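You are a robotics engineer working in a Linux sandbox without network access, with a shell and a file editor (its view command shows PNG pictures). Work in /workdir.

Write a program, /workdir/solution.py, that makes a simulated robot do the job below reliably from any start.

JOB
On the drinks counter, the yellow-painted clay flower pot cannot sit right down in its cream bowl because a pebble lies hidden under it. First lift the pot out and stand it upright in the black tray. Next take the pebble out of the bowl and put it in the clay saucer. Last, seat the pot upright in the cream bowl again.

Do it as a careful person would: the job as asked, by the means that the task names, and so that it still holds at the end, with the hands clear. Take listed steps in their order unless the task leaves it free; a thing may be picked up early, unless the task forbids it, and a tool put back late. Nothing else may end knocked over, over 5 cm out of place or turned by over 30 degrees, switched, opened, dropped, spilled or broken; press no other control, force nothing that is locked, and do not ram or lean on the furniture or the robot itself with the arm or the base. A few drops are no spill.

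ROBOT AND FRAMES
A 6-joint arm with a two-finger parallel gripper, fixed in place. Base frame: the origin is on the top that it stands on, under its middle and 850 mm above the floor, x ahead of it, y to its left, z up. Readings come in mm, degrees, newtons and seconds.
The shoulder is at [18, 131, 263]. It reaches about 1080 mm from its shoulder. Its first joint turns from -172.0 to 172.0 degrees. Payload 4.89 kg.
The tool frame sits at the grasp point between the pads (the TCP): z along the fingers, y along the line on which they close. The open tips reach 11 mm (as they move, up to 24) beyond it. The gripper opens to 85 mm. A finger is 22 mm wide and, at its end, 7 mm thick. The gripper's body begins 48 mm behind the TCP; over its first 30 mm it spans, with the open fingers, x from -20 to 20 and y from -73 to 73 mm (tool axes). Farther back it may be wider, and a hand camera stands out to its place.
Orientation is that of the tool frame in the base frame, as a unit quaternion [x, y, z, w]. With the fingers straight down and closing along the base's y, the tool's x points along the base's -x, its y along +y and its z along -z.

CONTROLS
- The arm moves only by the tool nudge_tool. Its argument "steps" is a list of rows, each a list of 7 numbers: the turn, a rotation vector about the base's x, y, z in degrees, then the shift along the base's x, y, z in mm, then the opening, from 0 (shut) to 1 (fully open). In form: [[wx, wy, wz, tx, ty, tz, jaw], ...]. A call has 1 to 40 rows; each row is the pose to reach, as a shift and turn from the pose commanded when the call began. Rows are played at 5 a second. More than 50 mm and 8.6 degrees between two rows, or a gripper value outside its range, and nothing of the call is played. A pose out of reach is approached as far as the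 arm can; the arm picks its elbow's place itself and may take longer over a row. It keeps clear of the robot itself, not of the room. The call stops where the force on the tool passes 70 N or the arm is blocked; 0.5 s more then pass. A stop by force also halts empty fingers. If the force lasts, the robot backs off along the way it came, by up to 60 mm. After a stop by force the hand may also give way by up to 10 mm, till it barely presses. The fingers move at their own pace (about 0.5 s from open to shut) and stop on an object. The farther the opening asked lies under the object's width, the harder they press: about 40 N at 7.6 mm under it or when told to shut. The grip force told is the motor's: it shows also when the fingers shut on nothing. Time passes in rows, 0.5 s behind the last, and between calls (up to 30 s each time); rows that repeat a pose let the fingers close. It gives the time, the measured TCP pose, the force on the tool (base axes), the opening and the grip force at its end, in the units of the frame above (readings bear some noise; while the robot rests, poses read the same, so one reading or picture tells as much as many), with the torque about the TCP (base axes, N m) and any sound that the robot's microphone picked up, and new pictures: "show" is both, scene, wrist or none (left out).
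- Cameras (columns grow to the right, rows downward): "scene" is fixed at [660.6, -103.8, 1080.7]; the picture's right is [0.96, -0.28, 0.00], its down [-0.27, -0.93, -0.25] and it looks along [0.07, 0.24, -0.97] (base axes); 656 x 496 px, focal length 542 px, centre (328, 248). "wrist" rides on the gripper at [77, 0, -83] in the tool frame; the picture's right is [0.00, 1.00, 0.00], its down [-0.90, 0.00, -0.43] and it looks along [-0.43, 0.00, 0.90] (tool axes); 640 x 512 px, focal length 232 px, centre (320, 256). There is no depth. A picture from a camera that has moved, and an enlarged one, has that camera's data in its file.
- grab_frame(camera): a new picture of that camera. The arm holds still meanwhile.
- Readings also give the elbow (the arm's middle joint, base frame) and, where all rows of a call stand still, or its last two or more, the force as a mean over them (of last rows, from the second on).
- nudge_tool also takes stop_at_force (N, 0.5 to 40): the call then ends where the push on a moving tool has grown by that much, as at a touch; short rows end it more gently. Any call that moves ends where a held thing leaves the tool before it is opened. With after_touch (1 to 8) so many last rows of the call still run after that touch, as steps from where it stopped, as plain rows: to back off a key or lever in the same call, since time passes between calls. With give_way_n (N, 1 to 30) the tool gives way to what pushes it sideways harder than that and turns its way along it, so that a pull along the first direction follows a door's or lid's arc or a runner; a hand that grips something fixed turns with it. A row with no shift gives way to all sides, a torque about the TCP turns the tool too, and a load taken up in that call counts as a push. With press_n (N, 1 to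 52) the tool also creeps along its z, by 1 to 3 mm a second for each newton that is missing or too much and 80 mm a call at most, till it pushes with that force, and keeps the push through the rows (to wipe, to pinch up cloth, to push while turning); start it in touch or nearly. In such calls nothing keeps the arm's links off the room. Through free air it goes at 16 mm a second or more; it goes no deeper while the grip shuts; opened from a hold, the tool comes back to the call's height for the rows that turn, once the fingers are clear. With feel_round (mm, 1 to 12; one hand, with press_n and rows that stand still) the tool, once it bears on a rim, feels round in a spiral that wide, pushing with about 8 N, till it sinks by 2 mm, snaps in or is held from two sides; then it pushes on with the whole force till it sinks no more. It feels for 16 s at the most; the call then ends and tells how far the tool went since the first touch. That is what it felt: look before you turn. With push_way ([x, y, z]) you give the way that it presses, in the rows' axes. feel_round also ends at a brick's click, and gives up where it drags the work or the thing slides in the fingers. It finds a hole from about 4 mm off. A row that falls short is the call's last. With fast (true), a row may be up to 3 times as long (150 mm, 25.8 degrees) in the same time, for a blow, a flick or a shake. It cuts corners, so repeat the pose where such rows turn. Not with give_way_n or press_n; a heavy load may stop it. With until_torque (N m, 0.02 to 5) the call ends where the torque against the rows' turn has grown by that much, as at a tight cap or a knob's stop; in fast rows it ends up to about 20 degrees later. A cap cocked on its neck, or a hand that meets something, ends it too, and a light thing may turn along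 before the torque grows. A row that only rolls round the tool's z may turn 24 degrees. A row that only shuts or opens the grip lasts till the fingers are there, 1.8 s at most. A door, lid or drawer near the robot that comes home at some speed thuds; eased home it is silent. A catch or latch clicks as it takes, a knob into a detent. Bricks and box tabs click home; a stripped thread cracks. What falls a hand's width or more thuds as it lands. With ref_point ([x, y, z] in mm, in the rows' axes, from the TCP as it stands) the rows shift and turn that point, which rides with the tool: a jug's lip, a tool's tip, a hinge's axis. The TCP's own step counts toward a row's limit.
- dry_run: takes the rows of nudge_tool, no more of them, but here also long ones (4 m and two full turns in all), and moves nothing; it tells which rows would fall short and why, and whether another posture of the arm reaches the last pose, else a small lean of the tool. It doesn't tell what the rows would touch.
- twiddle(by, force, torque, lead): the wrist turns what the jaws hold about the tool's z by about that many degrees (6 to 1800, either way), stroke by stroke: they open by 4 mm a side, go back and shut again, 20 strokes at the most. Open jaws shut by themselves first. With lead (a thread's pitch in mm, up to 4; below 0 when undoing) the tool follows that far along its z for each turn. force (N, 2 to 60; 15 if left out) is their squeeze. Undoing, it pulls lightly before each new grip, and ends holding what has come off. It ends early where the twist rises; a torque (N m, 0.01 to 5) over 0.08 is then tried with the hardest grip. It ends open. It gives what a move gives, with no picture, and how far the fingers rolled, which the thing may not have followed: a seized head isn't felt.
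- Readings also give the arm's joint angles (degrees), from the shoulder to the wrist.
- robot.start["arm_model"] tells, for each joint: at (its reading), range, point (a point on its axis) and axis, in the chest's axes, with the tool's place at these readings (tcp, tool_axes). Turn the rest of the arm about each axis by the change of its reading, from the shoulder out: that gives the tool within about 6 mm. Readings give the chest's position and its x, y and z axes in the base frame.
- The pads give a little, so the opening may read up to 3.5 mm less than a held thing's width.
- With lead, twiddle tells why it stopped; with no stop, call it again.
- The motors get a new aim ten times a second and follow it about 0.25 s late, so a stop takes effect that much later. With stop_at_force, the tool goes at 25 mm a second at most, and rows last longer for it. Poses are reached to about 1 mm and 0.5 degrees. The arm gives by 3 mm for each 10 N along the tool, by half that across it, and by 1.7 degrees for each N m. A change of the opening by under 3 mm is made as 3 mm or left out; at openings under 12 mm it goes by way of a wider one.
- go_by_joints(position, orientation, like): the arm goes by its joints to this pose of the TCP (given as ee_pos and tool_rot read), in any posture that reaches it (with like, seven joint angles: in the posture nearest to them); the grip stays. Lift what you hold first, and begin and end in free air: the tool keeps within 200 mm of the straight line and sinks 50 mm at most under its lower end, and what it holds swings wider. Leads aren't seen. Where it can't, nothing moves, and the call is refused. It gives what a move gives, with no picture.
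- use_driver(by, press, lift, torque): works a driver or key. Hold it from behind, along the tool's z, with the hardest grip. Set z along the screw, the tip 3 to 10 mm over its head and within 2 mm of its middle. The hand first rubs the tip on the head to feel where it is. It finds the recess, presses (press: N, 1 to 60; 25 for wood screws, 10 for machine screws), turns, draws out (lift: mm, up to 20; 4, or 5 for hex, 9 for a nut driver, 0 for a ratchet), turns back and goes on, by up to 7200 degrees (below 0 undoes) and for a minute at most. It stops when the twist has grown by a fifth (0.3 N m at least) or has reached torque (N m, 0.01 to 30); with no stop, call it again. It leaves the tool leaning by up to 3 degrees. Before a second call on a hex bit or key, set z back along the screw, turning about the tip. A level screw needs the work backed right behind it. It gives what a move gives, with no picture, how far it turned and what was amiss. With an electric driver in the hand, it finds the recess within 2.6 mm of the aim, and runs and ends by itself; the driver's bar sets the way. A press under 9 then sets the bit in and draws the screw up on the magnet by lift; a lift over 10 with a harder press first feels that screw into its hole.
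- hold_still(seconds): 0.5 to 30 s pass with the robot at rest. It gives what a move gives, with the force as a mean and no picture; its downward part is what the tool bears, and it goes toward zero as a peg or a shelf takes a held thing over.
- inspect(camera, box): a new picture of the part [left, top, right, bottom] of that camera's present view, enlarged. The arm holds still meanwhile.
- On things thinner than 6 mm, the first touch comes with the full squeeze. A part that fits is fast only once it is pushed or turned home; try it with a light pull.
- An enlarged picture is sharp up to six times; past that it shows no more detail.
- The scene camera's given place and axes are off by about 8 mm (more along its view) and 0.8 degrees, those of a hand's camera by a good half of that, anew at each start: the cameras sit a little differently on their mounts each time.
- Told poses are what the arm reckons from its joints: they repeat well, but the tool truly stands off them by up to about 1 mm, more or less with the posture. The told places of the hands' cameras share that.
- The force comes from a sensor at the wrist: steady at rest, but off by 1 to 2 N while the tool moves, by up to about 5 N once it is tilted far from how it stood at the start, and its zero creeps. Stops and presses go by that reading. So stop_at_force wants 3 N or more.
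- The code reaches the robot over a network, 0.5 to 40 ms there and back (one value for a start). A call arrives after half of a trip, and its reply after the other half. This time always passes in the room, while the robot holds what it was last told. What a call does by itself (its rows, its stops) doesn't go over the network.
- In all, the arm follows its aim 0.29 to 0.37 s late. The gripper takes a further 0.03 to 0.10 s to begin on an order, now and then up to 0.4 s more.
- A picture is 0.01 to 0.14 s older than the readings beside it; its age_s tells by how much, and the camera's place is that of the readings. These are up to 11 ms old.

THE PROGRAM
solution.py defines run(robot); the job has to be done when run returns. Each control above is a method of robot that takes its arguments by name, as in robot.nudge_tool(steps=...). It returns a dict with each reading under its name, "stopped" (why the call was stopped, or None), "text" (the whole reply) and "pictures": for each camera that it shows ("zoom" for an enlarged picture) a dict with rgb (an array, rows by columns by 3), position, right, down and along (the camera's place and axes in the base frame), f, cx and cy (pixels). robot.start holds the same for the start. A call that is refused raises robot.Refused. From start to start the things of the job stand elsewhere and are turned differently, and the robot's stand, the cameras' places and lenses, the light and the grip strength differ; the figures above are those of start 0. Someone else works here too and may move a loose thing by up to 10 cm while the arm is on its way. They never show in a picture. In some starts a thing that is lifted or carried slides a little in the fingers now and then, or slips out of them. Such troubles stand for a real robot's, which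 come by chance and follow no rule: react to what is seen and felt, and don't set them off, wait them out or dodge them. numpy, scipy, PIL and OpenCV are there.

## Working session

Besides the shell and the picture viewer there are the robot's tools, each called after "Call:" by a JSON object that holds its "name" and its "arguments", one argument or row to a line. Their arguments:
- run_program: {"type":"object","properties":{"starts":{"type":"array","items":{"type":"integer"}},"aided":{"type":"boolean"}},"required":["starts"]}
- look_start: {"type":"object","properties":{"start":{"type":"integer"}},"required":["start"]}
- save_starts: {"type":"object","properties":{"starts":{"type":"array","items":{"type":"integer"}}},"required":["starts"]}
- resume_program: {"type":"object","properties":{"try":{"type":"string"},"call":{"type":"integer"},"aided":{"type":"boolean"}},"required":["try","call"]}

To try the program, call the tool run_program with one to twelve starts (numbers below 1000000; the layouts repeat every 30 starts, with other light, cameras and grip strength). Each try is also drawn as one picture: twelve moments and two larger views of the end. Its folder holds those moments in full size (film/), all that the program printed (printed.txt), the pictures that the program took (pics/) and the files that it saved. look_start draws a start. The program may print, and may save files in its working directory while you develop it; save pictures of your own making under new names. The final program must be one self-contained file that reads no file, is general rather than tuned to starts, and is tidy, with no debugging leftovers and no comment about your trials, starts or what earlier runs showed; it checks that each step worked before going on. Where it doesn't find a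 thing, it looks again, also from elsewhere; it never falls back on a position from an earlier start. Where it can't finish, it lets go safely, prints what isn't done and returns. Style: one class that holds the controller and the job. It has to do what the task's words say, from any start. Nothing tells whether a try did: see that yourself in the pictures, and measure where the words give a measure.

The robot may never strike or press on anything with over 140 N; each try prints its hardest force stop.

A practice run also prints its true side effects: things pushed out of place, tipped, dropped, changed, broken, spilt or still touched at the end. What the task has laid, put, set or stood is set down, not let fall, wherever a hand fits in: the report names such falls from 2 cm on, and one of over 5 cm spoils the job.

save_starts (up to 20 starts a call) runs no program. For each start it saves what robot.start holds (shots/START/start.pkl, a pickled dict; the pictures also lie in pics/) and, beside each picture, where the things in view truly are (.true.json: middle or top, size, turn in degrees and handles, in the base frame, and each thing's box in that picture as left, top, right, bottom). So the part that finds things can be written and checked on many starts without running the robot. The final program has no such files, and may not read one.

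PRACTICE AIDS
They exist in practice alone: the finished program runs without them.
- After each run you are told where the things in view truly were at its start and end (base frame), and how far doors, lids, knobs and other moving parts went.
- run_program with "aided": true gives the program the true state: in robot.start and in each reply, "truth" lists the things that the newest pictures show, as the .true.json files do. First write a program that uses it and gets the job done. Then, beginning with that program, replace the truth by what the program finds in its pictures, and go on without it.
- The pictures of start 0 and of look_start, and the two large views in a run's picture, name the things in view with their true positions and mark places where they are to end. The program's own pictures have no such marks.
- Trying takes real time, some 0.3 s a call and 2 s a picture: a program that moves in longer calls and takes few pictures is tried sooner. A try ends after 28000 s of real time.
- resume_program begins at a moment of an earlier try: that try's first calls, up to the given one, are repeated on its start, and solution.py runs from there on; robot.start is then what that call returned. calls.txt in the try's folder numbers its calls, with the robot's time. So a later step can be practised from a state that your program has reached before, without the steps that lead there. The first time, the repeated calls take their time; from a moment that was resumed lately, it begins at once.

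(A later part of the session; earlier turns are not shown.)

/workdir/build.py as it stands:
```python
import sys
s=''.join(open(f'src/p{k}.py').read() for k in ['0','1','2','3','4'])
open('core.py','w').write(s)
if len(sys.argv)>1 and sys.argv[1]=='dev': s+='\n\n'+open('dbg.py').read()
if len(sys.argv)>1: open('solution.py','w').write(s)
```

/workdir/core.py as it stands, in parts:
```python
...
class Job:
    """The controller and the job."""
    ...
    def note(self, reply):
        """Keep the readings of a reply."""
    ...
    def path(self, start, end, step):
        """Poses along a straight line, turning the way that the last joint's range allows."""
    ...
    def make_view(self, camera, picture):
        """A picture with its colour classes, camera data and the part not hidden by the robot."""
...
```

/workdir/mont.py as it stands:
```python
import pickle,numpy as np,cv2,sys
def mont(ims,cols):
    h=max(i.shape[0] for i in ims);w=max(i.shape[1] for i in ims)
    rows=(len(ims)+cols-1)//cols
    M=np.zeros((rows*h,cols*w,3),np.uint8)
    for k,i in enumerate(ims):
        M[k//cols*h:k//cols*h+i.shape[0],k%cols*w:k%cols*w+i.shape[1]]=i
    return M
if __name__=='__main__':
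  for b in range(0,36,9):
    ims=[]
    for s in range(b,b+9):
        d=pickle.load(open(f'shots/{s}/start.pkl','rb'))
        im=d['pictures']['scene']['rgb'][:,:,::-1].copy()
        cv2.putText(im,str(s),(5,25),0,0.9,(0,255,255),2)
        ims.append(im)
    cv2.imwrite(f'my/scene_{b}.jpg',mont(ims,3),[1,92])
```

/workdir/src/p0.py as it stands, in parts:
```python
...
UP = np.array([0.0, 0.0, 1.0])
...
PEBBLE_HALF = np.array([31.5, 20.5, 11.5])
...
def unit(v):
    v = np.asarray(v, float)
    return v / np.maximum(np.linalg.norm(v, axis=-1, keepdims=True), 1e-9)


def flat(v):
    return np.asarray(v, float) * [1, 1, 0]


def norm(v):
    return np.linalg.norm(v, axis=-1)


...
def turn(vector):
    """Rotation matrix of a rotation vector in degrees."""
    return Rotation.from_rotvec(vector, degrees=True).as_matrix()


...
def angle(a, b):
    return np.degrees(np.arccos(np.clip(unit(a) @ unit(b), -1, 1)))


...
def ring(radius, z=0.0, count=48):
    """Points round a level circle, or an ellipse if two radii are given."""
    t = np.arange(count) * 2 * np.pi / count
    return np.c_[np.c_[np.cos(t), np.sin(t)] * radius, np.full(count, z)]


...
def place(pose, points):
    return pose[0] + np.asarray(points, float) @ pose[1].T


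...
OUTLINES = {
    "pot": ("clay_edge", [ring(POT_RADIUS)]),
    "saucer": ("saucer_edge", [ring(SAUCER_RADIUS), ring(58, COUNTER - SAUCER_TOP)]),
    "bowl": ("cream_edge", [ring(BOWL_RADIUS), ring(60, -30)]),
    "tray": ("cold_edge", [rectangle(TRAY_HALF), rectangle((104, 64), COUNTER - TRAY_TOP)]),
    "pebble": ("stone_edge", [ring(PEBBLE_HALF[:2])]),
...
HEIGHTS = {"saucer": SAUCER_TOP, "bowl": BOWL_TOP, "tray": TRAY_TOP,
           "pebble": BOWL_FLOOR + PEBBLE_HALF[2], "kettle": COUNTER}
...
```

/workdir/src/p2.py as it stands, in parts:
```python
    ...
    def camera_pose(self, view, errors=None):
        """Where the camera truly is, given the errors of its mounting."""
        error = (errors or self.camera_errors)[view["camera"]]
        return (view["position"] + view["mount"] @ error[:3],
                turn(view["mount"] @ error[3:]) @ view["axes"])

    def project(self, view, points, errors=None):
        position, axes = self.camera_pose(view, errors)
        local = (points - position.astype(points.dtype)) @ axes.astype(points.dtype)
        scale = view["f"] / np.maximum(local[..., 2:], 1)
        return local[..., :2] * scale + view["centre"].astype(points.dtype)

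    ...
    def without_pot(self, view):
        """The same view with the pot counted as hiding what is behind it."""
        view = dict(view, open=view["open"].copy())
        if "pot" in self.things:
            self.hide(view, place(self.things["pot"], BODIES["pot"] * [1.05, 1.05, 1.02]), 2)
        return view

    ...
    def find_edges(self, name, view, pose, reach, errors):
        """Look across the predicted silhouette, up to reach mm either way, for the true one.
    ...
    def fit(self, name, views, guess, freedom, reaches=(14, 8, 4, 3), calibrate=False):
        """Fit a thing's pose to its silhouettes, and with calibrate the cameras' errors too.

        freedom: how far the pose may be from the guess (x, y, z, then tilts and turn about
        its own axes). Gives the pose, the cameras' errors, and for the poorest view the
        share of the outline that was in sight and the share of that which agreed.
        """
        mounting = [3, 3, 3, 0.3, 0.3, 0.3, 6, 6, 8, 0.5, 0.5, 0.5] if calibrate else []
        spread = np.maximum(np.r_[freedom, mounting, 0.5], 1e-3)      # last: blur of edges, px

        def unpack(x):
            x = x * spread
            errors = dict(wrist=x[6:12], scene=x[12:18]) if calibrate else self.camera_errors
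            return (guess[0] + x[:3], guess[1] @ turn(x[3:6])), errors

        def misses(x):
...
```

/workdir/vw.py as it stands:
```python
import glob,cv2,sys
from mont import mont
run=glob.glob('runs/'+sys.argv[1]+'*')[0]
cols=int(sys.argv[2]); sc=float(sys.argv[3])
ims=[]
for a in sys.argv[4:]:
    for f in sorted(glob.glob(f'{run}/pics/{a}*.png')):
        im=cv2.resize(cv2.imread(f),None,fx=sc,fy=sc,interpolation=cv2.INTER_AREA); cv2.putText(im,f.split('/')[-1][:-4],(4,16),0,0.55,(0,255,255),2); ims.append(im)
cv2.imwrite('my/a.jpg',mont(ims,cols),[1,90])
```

View /workdir/my/b.jpg

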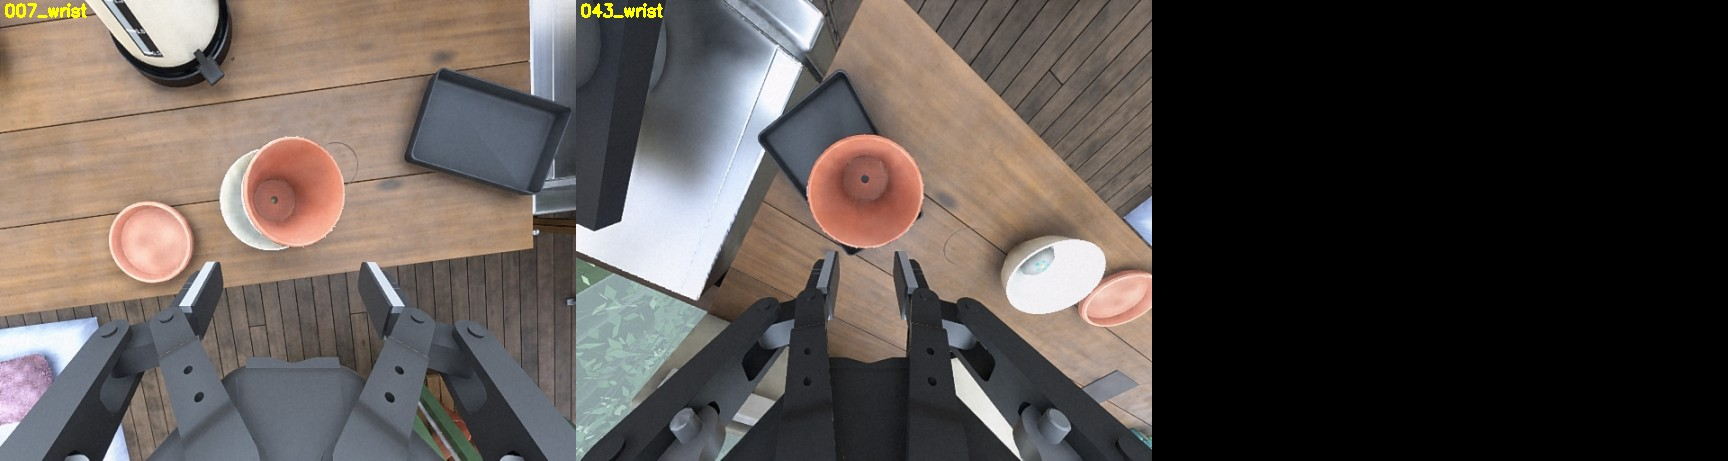

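View /workdir/my/a.jpg

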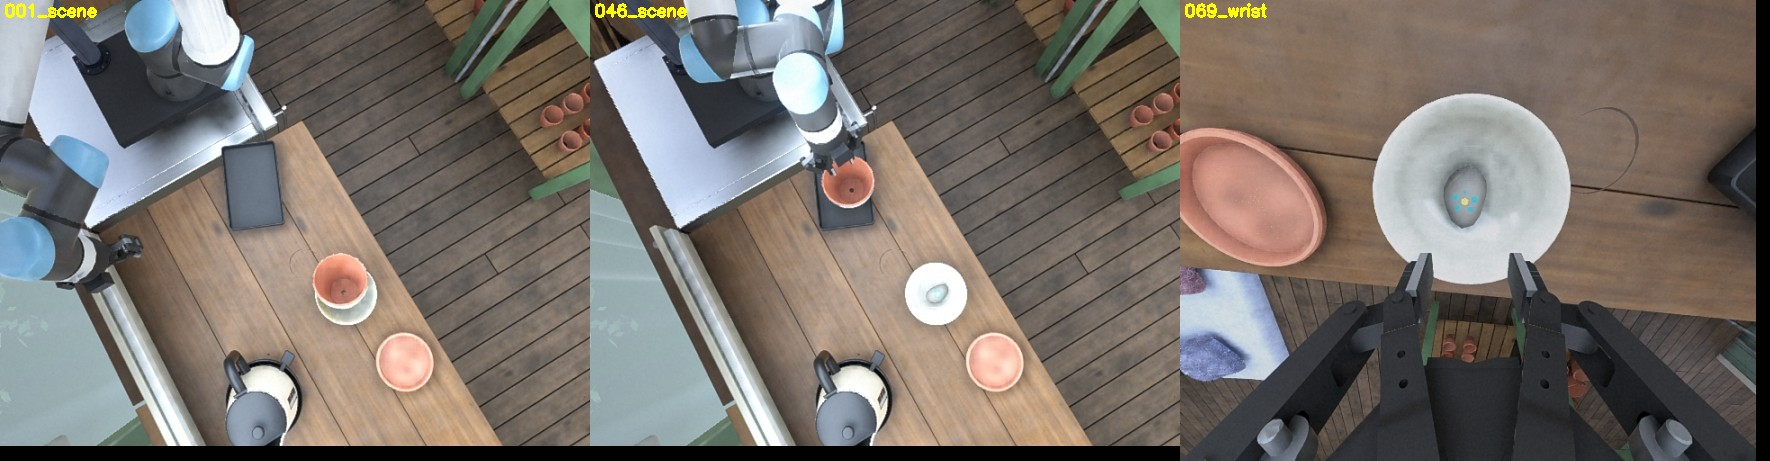

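```bash
cd /workdir && cat > rec.py <<'E'
import pickle,glob,json,types,numpy as np,cv2,os
from core import *
from mont import mont
np.set_printoptions(precision=1,suppress=True,linewidth=200)
def pic(f):
    c=json.load(open(f+'.json')); c={k:(np.array(v) if isinstance(v,list) else v) for k,v in c.items()}; c['rgb']=cv2.imread(f+'.png')[:,:,::-1]; return c
class Run:
    def __init__(s,pre):
        s.dir=glob.glob(f'runs/{pre}*')[0]; s.calls={}
        f=open(s.dir+'/rec.pkl','rb')
        files=[x[:-4] for x in sorted(glob.glob(s.dir+'/pics/*.png'),key=lambda x:int(os.path.basename(x).split('_')[0])) if not os.path.basename(x).startswith('000')]
        while True:
            try: r=pickle.load(f)
            except EOFError: break
            if r['name'] in('grab_frame','inspect') and files: r['file']=files.pop(0)
            s.calls[r['n']]=r
        s.start=int(s.dir.split('start')[1].split('_')[0])
    def job(s,n):
        r=s.calls[n]
        d=pickle.load(open(s.dir+'/start.pkl','rb')) if os.path.exists(s.dir+'/start.pkl') else pickle.load(open(f'shots/{s.start}/start.pkl','rb'))
        J=Job(types.SimpleNamespace(start=d))
        J.things=dict(r['things']); J.camera_errors=dict(r['errors']); J.holding=r['holding']; J.in_hand=r['in_hand']
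        k=n
        while 'ee_pos' not in s.calls[k]['reply']: k-=1
        J.note(s.calls[k]['reply'])
        return J
    def view(s,n,J=None):
        J0=s.job(n); r=s.calls[n]; p=pic(r['file'])
        v=J0.make_view(r['args']['camera'],p); v['rgb']=p['rgb']; return v
    def T(s,n): return s.calls[n]['T']
E
python3 - <<'E'
from rec import *
R=Run('007')
for n,r in R.calls.items():
    if 'file' in r: print(n,r['file'].split('/')[-1],r['who'],end='; ')
print(R.T(43))
E
python3 vw.py 007 3 0.9 018 023 027 034 051 054 072 095 096
```

```text
1 001_scene survey>look; 3 004_wrist survey>examine>look; 5 007_wrist survey>examine>look; 7 009_wrist survey>examine>look; 8 010_scene survey>look; 10 012_wrist pot_rests_in>examine>look; 12 015_wrist pot_rests_in>examine>look; 15 018_wrist pick_pot>look; 19 023_wrist pick_pot>look; 22 027_wrist put_pot>measure_with_pot>look; 23 028_scene put_pot>measure_with_pot>look; 25 030_wrist put_pot>measure_with_pot>look; 26 031_scene put_pot>measure_with_pot>look; 29 034_wrist put_pot>measure_with_pot>look; 30 035_scene put_pot>measure_with_pot>look; 36 043_wrist pot_rests_in>examine>look; 38 045_wrist pot_rests_in>examine>look; 39 046_scene pebble_in_saucer>examine>find>look; 41 048_wrist pebble_in_saucer>examine>look; 43 051_wrist pebble_in_saucer>examine>look; 46 054_wrist pick_pebble>look; 56 069_wrist pebble_in_saucer>examine>look; 59 072_wrist pick_pebble>look; 66 081_wrist pebble_in_saucer>examine>look; 69 084_wrist pick_pebble>look; 75 092_scene put_pebble>look; 78 095_wrist put_pebble>look; 79 096_scene put_pebble>look; 80 097_scene put_pebble>look; 82 099_wrist put_pebble>look; 83 100_scene put_pebble>look; {'pot': {'name': 'painted flower pot', 'centre': [414.0, 33.0, 87.0], 'size': [121.0, 121.0, 107.0], 'yaw': -84.0, 'tilt':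 0, 'foot_top_z': [34.0, 141.0]}, 'tray': {'name': 'soil block tray', 'centre': [392.0, 20.0, 43.0], 'size': [220.0, 140.0, 25.0], 'yaw': 157.0, 'tilt': 0, 'foot_top_z': [30.0, 55.0]}, 'saucer': {'name': 'large clay saucer', 'centre': [951.0, 121.0, 41.0], 'size': [136.0, 129.0, 23.0], 'yaw': 80.0, 'tilt': 0, 'foot_top_z': [30.0, 53.0]}, 'bowl': {'name': 'snack bowl', 'centre': [742.0, 80.0, 61.0], 'size': [144.0, 140.0, 61.0], 'yaw': -90.0, 'tilt': 0, 'foot_top_z': [30.0, 91.0]}, 'lid': {'name': 'kettle lid', 'centre': [855.0, -211.0, 245.0], 'handles': [[871.0, -210.0, 268.0]], 'moves': 'turns', 'axis': [0.0, -1.0, 0.0], 'pivot': [796.0, -210.0, 245.0], 'now': -0.0, 'shut_open': [0.0, 82.0]}, 'kettle': {'name': 'kettle', 'centre': [827.0, -210.0, 144.0], 'size': [219.0, 156.0, 196.0], 'yaw': -180.0, 'tilt': 0, 'foot_top_z': [46.0, 242.0], 'handles': [[733.0, -210.0, 159.0]]}, 'switch': {'name': 'kettle switch', 'centre': [803.0, -113.0, 68.0], 'handles': [[800.0, -109.0, 72.0]], 'moves': 'turns', 'axis': [-0.87, -0.5, 0.0], 'pivot': [822.0, -147.0, 68.0], 'now': 0.0, 'shut_open': [0.0, 14.0]}, 'base': {'name': 'kettle base', 'centre': [858.0, -210.0, 42.0], 'size': [179.0, 179.0, 23.0], 'yaw': 180.0, 'tilt': 0, 'foot_top_z': [30.0, 53.0]}, 'pebble': {'name': 'painted pebble', 'centre': [747.0, 87.0, 46.0], 'size': [63.0, 41.0, 23.0], 'yaw': -88.0, 'tilt': 0, 'foot_top_z': [34.0, 57.0]}, 'drawer': {'name': 'drink mats drawer', 'centre': [647.0, 36.0, -93.0], 'handles': [[647.0, 233.0, -80.0]], 'moves': 'slides', 'axis': [0.0, 1.0, 0.0], 'now': 0.0, 'shut_open': [0.0, 330.0]}}
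```

View /workdir/my/a.jpg

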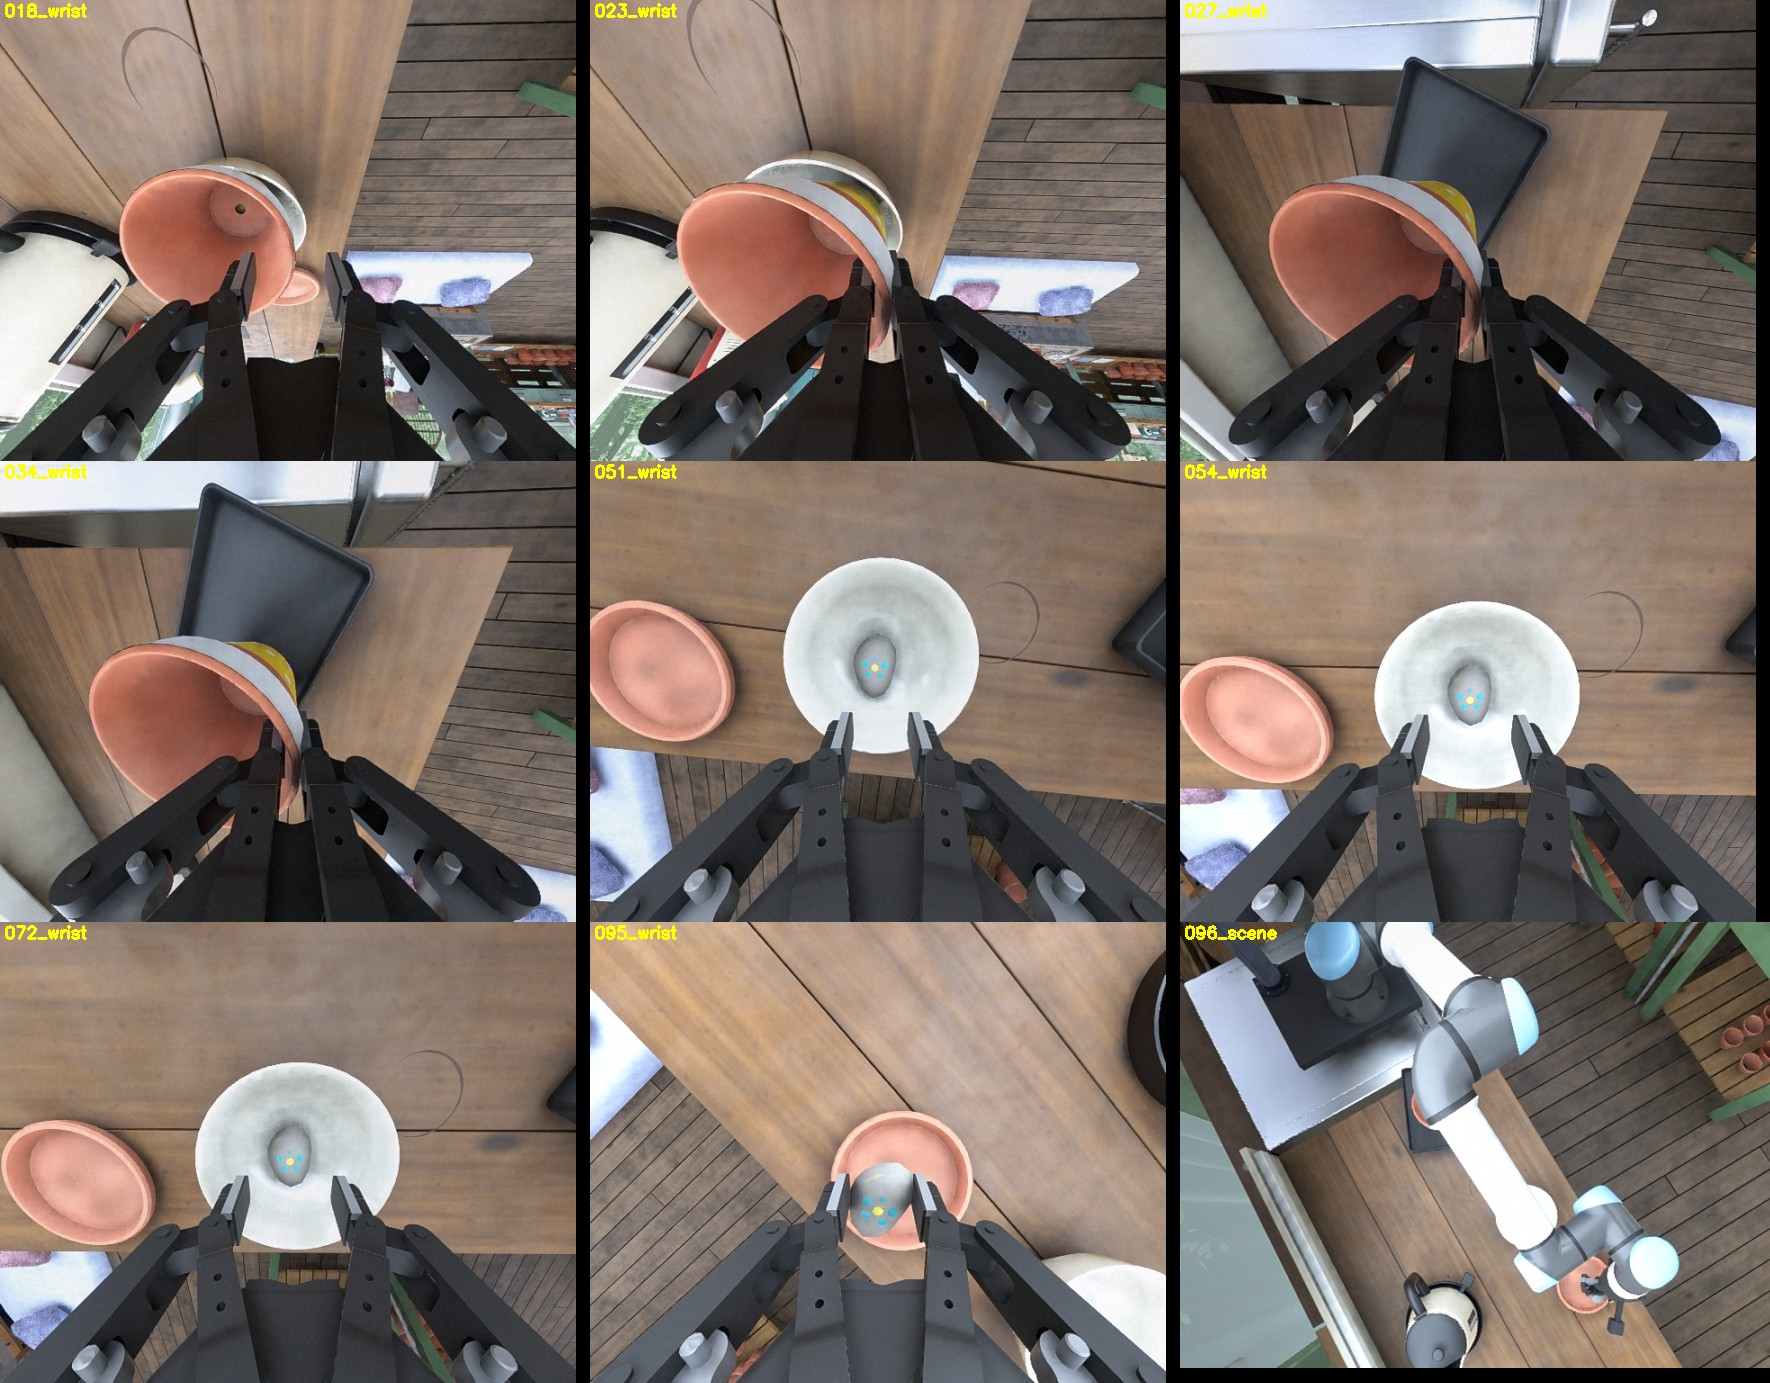

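```bash
cd /workdir && cat > t6.py <<'E'
from rec import *
R=Run('007')
def over(J,v,P,box=None,sc=3,col=(0,255,0),im=None,err=None):
    uv=J.project(v,P,err)
    if box is None:
        lo=uv.min(0)-15; hi=uv.max(0)+15; box=(int(max(lo[0],0)),int(max(lo[1],0)),int(hi[0]),int(hi[1]))
    if im is None: im=cv2.resize(np.ascontiguousarray(v['rgb'][box[1]:box[3],box[0]:box[2],::-1]),None,fx=sc,fy=sc,interpolation=cv2.INTER_CUBIC)
    for u in uv: cv2.circle(im,tuple(np.round(((u-box[:2])+.5)*sc-.5).astype(int)),1,col,-1)
    return im,box
Z=dict(wrist=np.zeros(6),scene=np.zeros(6))
if __name__=='__main__':
  ims=[]
  for n in (36,38):
    J=R.job(n); v=R.view(n); c=np.array(R.T(n)['pot']['centre'])
    im,b=over(J,v,c+ring(60,53.5),err=Z,sc=4); ims.append(im)
    pts,nor,ed,_=J.find_edges('pot',v,(c+[0,0,53.5],np.eye(3)),6,Z)
    for u in ed: cv2.circle(im,tuple(np.round(((u-b[:2])+.5)*4-.5).astype(int)),1,(255,0,0),-1)
  for n in (22,29):
    J=R.job(n); v=R.view(n); t=R.T(n)['tray']; c=np.array(t['centre']); c[2]=55; pose=(c,turn([0,0,t['yaw']]))
    im,b=over(J,v,place(pose,np.vstack(OUTLINES['tray'][1])),err=Z,sc=2); ims.append(im)
    pts,nor,ed,_=J.find_edges('tray',J.without_pot(v),pose,6,Z)
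    for u in ed: cv2.circle(im,tuple(np.round(((u-b[:2])+.5)*2-.5).astype(int)),1,(255,0,0),-1)
  cv2.imwrite('my/a.png',mont(ims,2))
E
python3 t6.py
```

```text
(no output)
```

View /workdir/my/a.png

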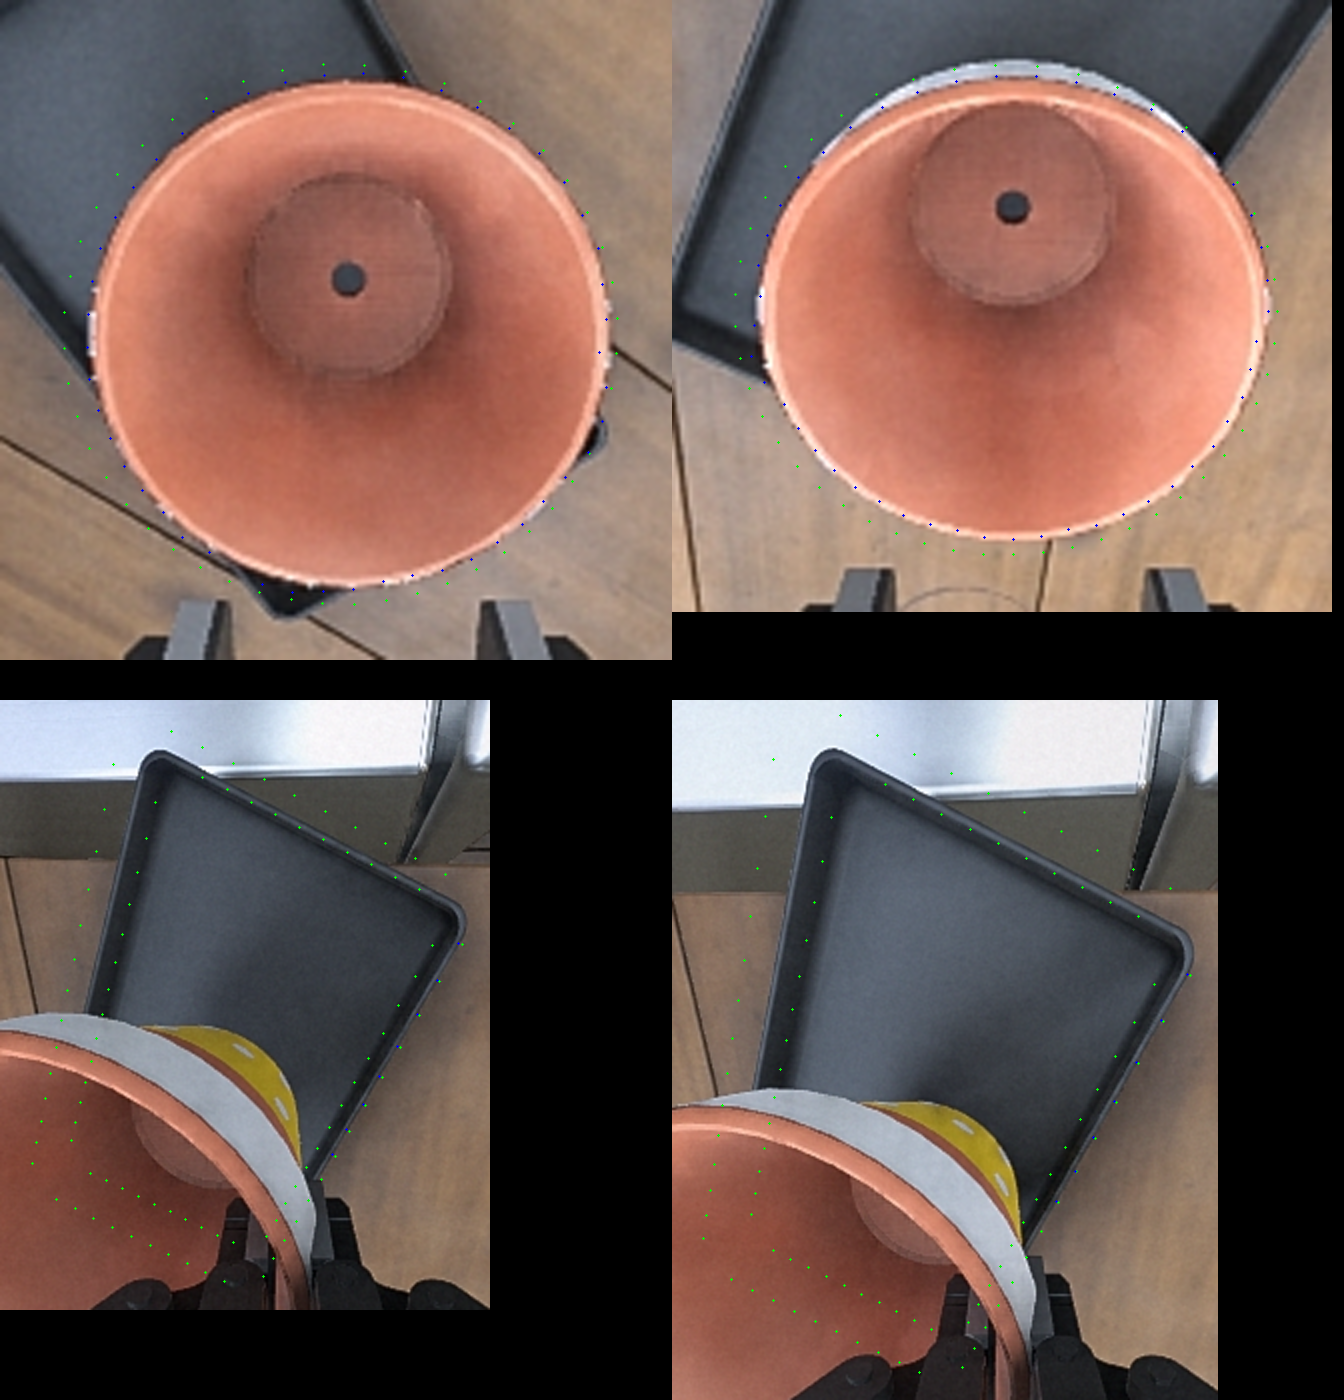

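```bash
cd /workdir && cat > ba.py <<'E'
from rec import *
import itertools
def calib(R,ns,verbose=True,withf=False):
    J=R.job(ns[0]); V=[R.view(n) for n in ns]
    sift=cv2.SIFT_create(3000,contrastThreshold=0.01); K=[]
    for v in V:
        g=cv2.cvtColor(np.ascontiguousarray(v['rgb']),cv2.COLOR_RGB2GRAY)
        k,d=sift.detectAndCompute(g,cv2.erode(v['open'],np.ones((15,15))))
        K.append((np.array([x.pt for x in k])-0.25,d))
    def rays(v,uv,e):
        p,A=J.camera_pose(v,dict(wrist=e[:6])); f=v['f']*(1+(e[6] if len(e)>6 else 0))
        return p,unit(np.c_[(uv-v['centre'])/f,np.ones(len(uv))]@A.T)
    def epi(i,j,a,b,e):
        p,r=rays(V[i],a,e); q,s=rays(V[j],b,e); t=unit(q-p)
        n1=np.cross(t,r); n2=np.cross(t,s)
        return 232*np.sum(n1*s,axis=1)/np.sqrt((norm(n1)**2+norm(n2)**2)/2)
    M=[]
    for i,j in itertools.combinations(range(len(V)),2):
        if norm(V[i]['position']-V[j]['position'])<40: continue
        m=cv2.BFMatcher().knnMatch(K[i][1],K[j][1],k=2); m=[a for a,b in m if a.distance<0.75*b.distance]
        if not m: continue
        a=K[i][0][[x.queryIdx for x in m]]; b=K[j][0][[x.trainIdx for x in m]]
        ok=np.abs(epi(i,j,a,b,np.zeros(6)))<15
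        if ok.sum()>5: M.append((i,j,a[ok],b[ok]))
    e=np.zeros(7 if withf else 6)
    for sc in (4,1.5,.6):
        r=least_squares(lambda e:np.concatenate([epi(*m,e) for m in M]),e,loss='cauchy',f_scale=sc); e=r.x
    if verbose:
        cov=np.linalg.inv(r.jac.T@r.jac)*0.4**2
        print(len(r.fun),'med',np.median(np.abs(r.fun)).round(2),'e',e.round(3).tolist(),'sd',np.sqrt(np.diag(cov)).round(3).tolist())
    return e
if __name__=='__main__':
    R=Run('007'); ns=[n for n,r in R.calls.items() if 'file' in r and r['args']['camera']=='wrist']
    calib(R,ns); calib(R,ns,withf=True); calib(R,[3,5,7])
E
python3 ba.py
```

```text
3971 med 0.44 e [4.149, -1.648, -12.682, 0.032, -0.061, -0.076] sd [0.08, 0.057, 0.225, 0.006, 0.01, 0.01]
3971 med 0.44 e [4.202, -1.663, -12.72, 0.031, -0.06, -0.081, 0.001] sd [0.087, 0.058, 0.225, 0.006, 0.01, 0.011, 0.001]
118 med 0.7 e [-2.442, -1.193, 12.851, 0.003, -0.22, 0.672] sd [3.545, 0.364, 12.087, 0.04, 0.072, 0.213]
```

```bash
cd /workdir && cat > t7.py <<'E'
from t6 import *
E=dict(wrist=np.array([4.149, -1.648, -12.682, 0.032, -0.061, -0.076]),scene=np.zeros(6))
for name,ns in (('pot',(3,5,7,10,12,15,19,22,36,38)),('saucer',(3,5,7,10,12,41,43,46,56,78)),('bowl',(36,41,43,46,56,59)),('tray',(3,5,7,10,12,22,29,36,38))):
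  for n in ns:
    J=R.job(n); J.camera_errors=E; v=R.view(n); t=R.T(n)[name]; c=np.array(t['centre'])
    if name=='pot':
        g=R.calls[n+1]['things']['pot']; g=(g[0]+[0,0,10],g[1]); fr=[15,15,15,12,12,0]
    else:
        J.things['pot']=(J.things['pot'][0]+[0,0,8],J.things['pot'][1]); v=J.without_pot(v)
        g=(flat(c)+UP*HEIGHTS[name],turn([0,0,t['yaw']*(name=='tray')])); fr=[10,10,15,0,0,10*(name=='tray')]
    p,_,s,a=J.fit(name,[v],g,fr)
    cc=place(p,[0,0,-53.5]) if name=='pot' else p[0]
    print(name,n,cc-(c if name=='pot' else g[0]),f'lean {angle(p[1][:,2],UP):.1f} {t["tilt"]} s{s:.2f} a{a:.2f} d{norm(p[0]-v["position"]):.0f}')
ims=[]
for n in (43,46,59,69,78):
    J=R.job(n); v=R.view(n); t=R.T(n)['pebble']; c=np.array(t['centre']); print(t)
    im,b=over(J,v,place((c,turn([0,0,t['yaw']])),ring(PEBBLE_HALF[:2])),err=E,sc=5); ims.append(im)
    ch=np.dstack([np.clip(v[k][b[1]:b[3],b[0]:b[2]]*s+o,0,255) for k,s,o in (('light',200,100),)*3]).astype(np.uint8)
    ims.append(cv2.resize(ch,None,fx=5,fy=5))
cv2.imwrite('my/a.png',mont(ims,4))
E
python3 t7.py
```

```text
pot 3 [-21.7 -18.7   0.4] lean 34.8 20 s1.00 a1.00 d226
pot 5 [-25.   -0.7  -8.3] lean 20.5 20 s1.00 a0.96 d227
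pot 7 [ 4.1  8.  -0.4] lean 30.9 20 s1.00 a0.98 d216
pot 10 [ 0.9  0.6 -3.9] lean 19.7 20 s1.00 a1.00 d210
pot 12 [6.4 1.4 1.6] lean 32.8 20 s1.00 a0.94 d205
pot 15 [-0.   0.2 -3.1] lean 20.7 20 s0.79 a0.82 d145
pot 19 [ 2.1 -0.5 -5. ] lean 21.6 21 s0.52 a1.00 d119
pot 22 [ 0.5 -1.7 -4.2] lean 0.7 2 s0.52 a1.00 d120
pot 36 [-0.7 -0.3  1.2] lean 2.6 0 s1.00 a1.00 d203
pot 38 [-2.3 -0.4 -0.5] lean 0.4 0 s1.00 a0.98 d209
saucer 3 [-0.5 -0.3 -1.1] lean 0.0 0 s1.00 a1.00 d407
saucer 5 [ 1.3 -0.3 -2.5] lean 0.0 0 s0.81 a1.00 d403
saucer 7 [ 2.3 -0.9 -1.3] lean 0.0 0 s1.00 a0.92 d459
saucer 10 [ 0.1 -1.3 -0.8] lean 0.0 0 s0.75 a1.00 d415
saucer 12 [ 0.  -1.1 -0.6] lean 0.0 0 s0.79 a1.00 d450
saucer 41 [ 1.1 -0.  -2.1] lean 0.0 0 s1.00 a1.00 d306
saucer 43 [ 2.8  0.4 -2.2] lean 0.0 0 s0.81 a0.97 d283
saucer 46 [ 7.2  3.  -4.6] lean 0.0 0 s0.81 a0.87 d287
saucer 56 [ 2.7  0.5 -1.6] lean 0.0 0 s0.77 a0.89 d283
saucer 78 [ 0.5 -0.1 -4.1] lean 0.0 0 s0.69 a1.00 d191
bowl 36 [-5.1 -0.5  3.5] lean 0.0 0 s1.00 a0.71 d431
bowl 41 [1.3 0.1 2.9] lean 0.0 0 s0.92 a1.00 d194
bowl 43 [ 0.9 -0.4  1.9] lean 0.0 0 s0.81 a1.00 d139
bowl 46 [ 0.9 -0.8  1.3] lean 0.0 0 s0.75 a1.00 d134
bowl 56 [ 1.1 -0.6  1.7] lean 0.0 0 s0.83 a1.00 d140
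bowl 59 [ 0.9 -0.8  1.2] lean 0.0 0 s0.75 a1.00 d134
tray 3 [ 3.1  0.  -3.2] lean 0.0 0 s0.73 a0.94 d458
tray 5 [ 3.6  1.2 -0.6] lean 0.0 0 s1.00 a0.71 d462
tray 7 [0. 0. 0.] lean 0.0 0 s0.00 a0.00 d365
tray 10 [ 4.4  1.  -1.6] lean 0.0 0 s0.60 a1.00 d420
tray 12 [0. 0. 0.] lean 0.0 0 s0.00 a0.00 d359
tray 22 [ 0.5 -0.1 -2.7] lean 0.0 0 s0.52 a0.92 d217
tray 29 [ 0.9 -0.1 -2.8] lean 0.0 0 s0.52 a0.88 d192
tray 36 [ 0.9  0.  -4. ] lean 0.0 0 s0.44 a0.86 d292
tray 38 [ 1.   0.1 -2.7] lean 0.0 0 s0.65 a1.00 d284
{'name': 'painted pebble', 'centre': [747.0, 87.0, 46.0], 'size': [63.0, 41.0, 23.0], 'yaw': -88.0, 'tilt': 0, 'foot_top_z': [34.0, 57.0]}
{'name': 'painted pebble', 'centre': [747.0, 87.0, 46.0], 'size': [63.0, 41.0, 23.0], 'yaw': -88.0, 'tilt': 0, 'foot_top_z': [34.0, 57.0]}
{'name': 'painted pebble', 'centre': [747.0, 88.0, 46.0], 'size': [63.0, 41.0, 23.0], 'yaw': -89.0, 'tilt': 0, 'foot_top_z': [34.0, 57.0]}
{'name': 'painted pebble', 'centre': [748.0, 88.0, 46.0], 'size': [63.0, 41.0, 23.0], 'yaw': -89.0, 'tilt': 0, 'foot_top_z': [34.0, 57.0]}
{'name': 'painted pebble', 'centre': [968.0, 137.0, 109.0], 'size': [63.0, 41.0, 23.0], 'yaw': -66.0, 'tilt': 16, 'foot_top_z': [89.0, 129.0]}
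```

View /workdir/my/a.png

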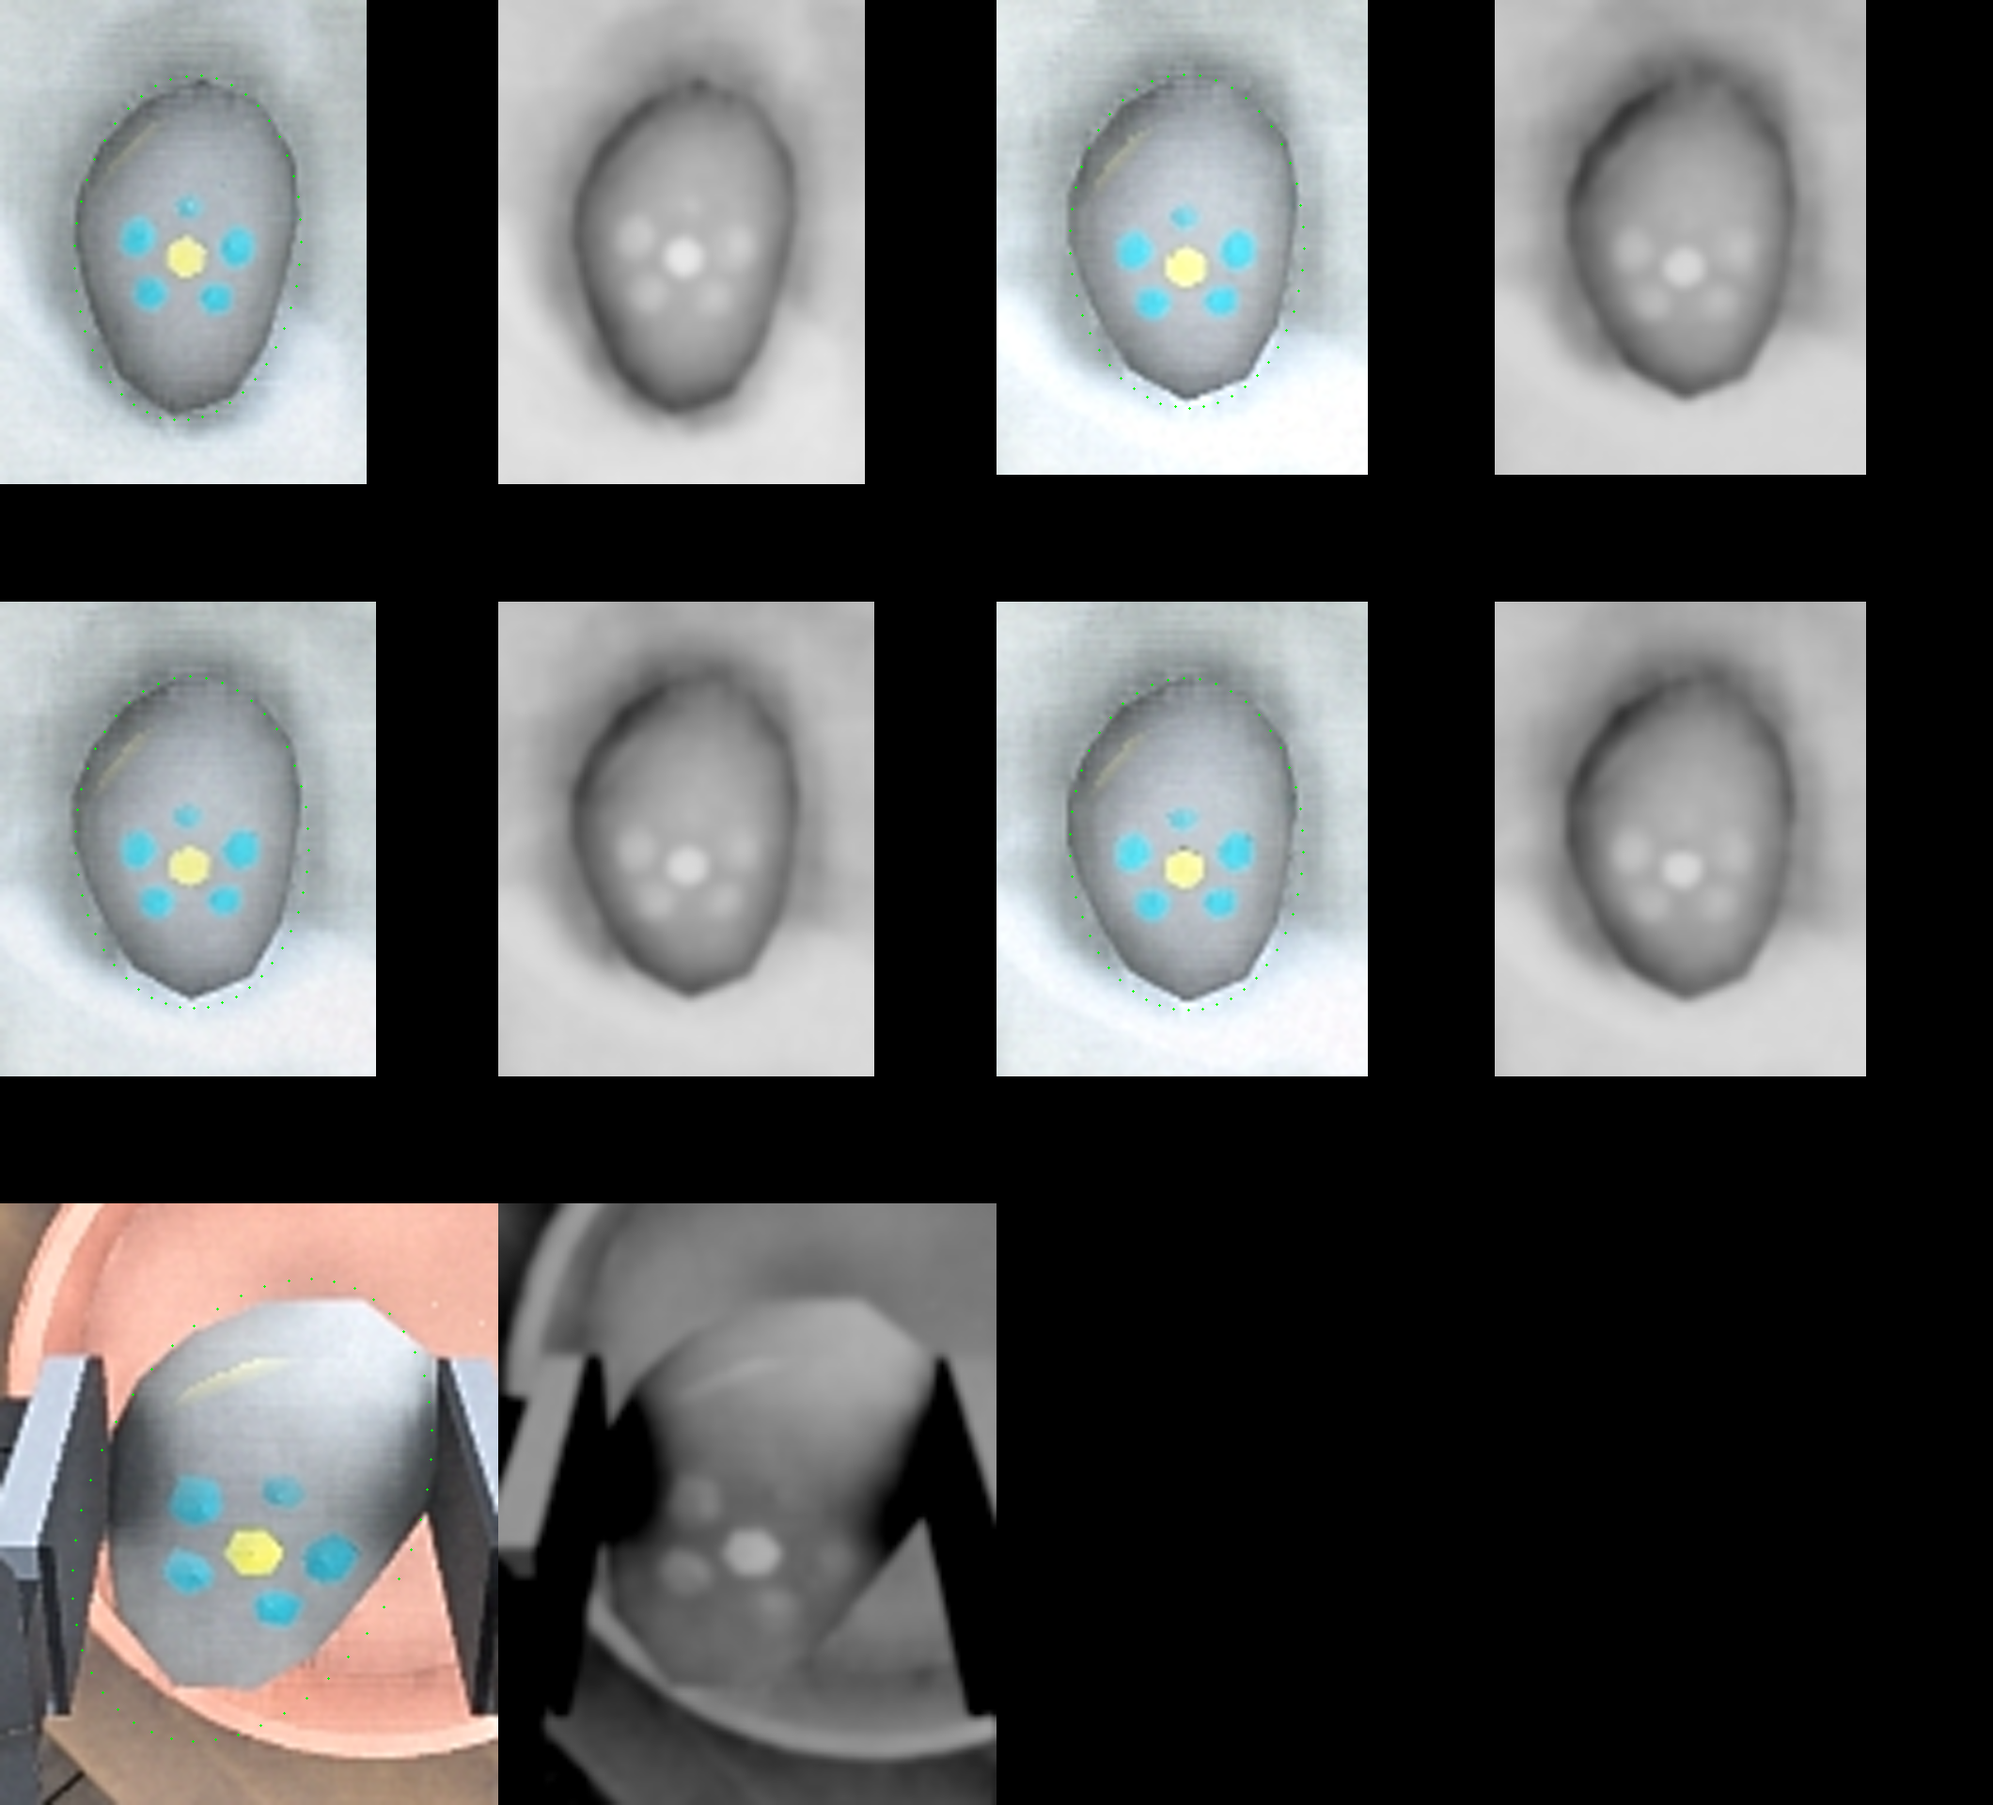

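```bash
cd /workdir && sed -i 's/mounting = \[3, 3, 3, 0.3, 0.3, 0.3, 6, 6, 8, 0.5, 0.5, 0.5\]/mounting = [5, 5, 10, 0.5, 0.5, 0.5, 8, 8, 16, 0.8, 0.8, 0.8]/' src/p2.py && python3 build.py && cat > t8.py <<'E'
from t6 import *
import core
for rad in (60,59,58):
  OUTLINES['pot']=('clay_edge',[ring(rad)])
  for ns in ((3,5,7),(3,5,7,10,12)):
    J=R.job(8); V=[R.view(n) for n in ns]
    p,e,s,a=J.fit('pot',V,R.calls[9]['things']['pot'],[15,15,15,15,15,0],(20,12,6,4,3),True)
    print(rad,ns,place(p,[0,0,-53.5])-R.T(8)['pot']['centre'],angle(p[1][:,2],UP).round(1),e['wrist'].round(2).tolist(),s,a)
E
python3 t8.py
```

```text
60 (3, 5, 7) [ 2.5 -2.  -8.9] 21.1 [2.74, -0.34, -6.98, 0.26, -0.12, 0.01] 1.0 0.9791666666666666
60 (3, 5, 7, 10, 12) [ 2.5 -0.5 -9. ] 21.1 [3.12, -0.88, -5.96, 0.19, -0.19, -0.1] 1.0 0.9583333333333334
59 (3, 5, 7) [ 2.8 -2.1 -9.6] 21.1 [1.59, -0.32, -2.87, 0.3, -0.14, -0.0] 1.0 0.9791666666666666
59 (3, 5, 7, 10, 12) [ 2.6 -0.6 -9.4] 21.1 [2.08, -0.64, -2.56, 0.24, -0.19, -0.09] 1.0 0.9583333333333334
58 (3, 5, 7) [  3.   -2.1 -10.2] 21.1 [0.47, -0.39, 1.23, 0.3, -0.16, -0.03] 1.0 0.9791666666666666
58 (3, 5, 7, 10, 12) [ 2.9 -0.7 -9.8] 21.2 [1.0, -0.38, 0.8, 0.29, -0.19, -0.06] 1.0 0.9583333333333334
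```

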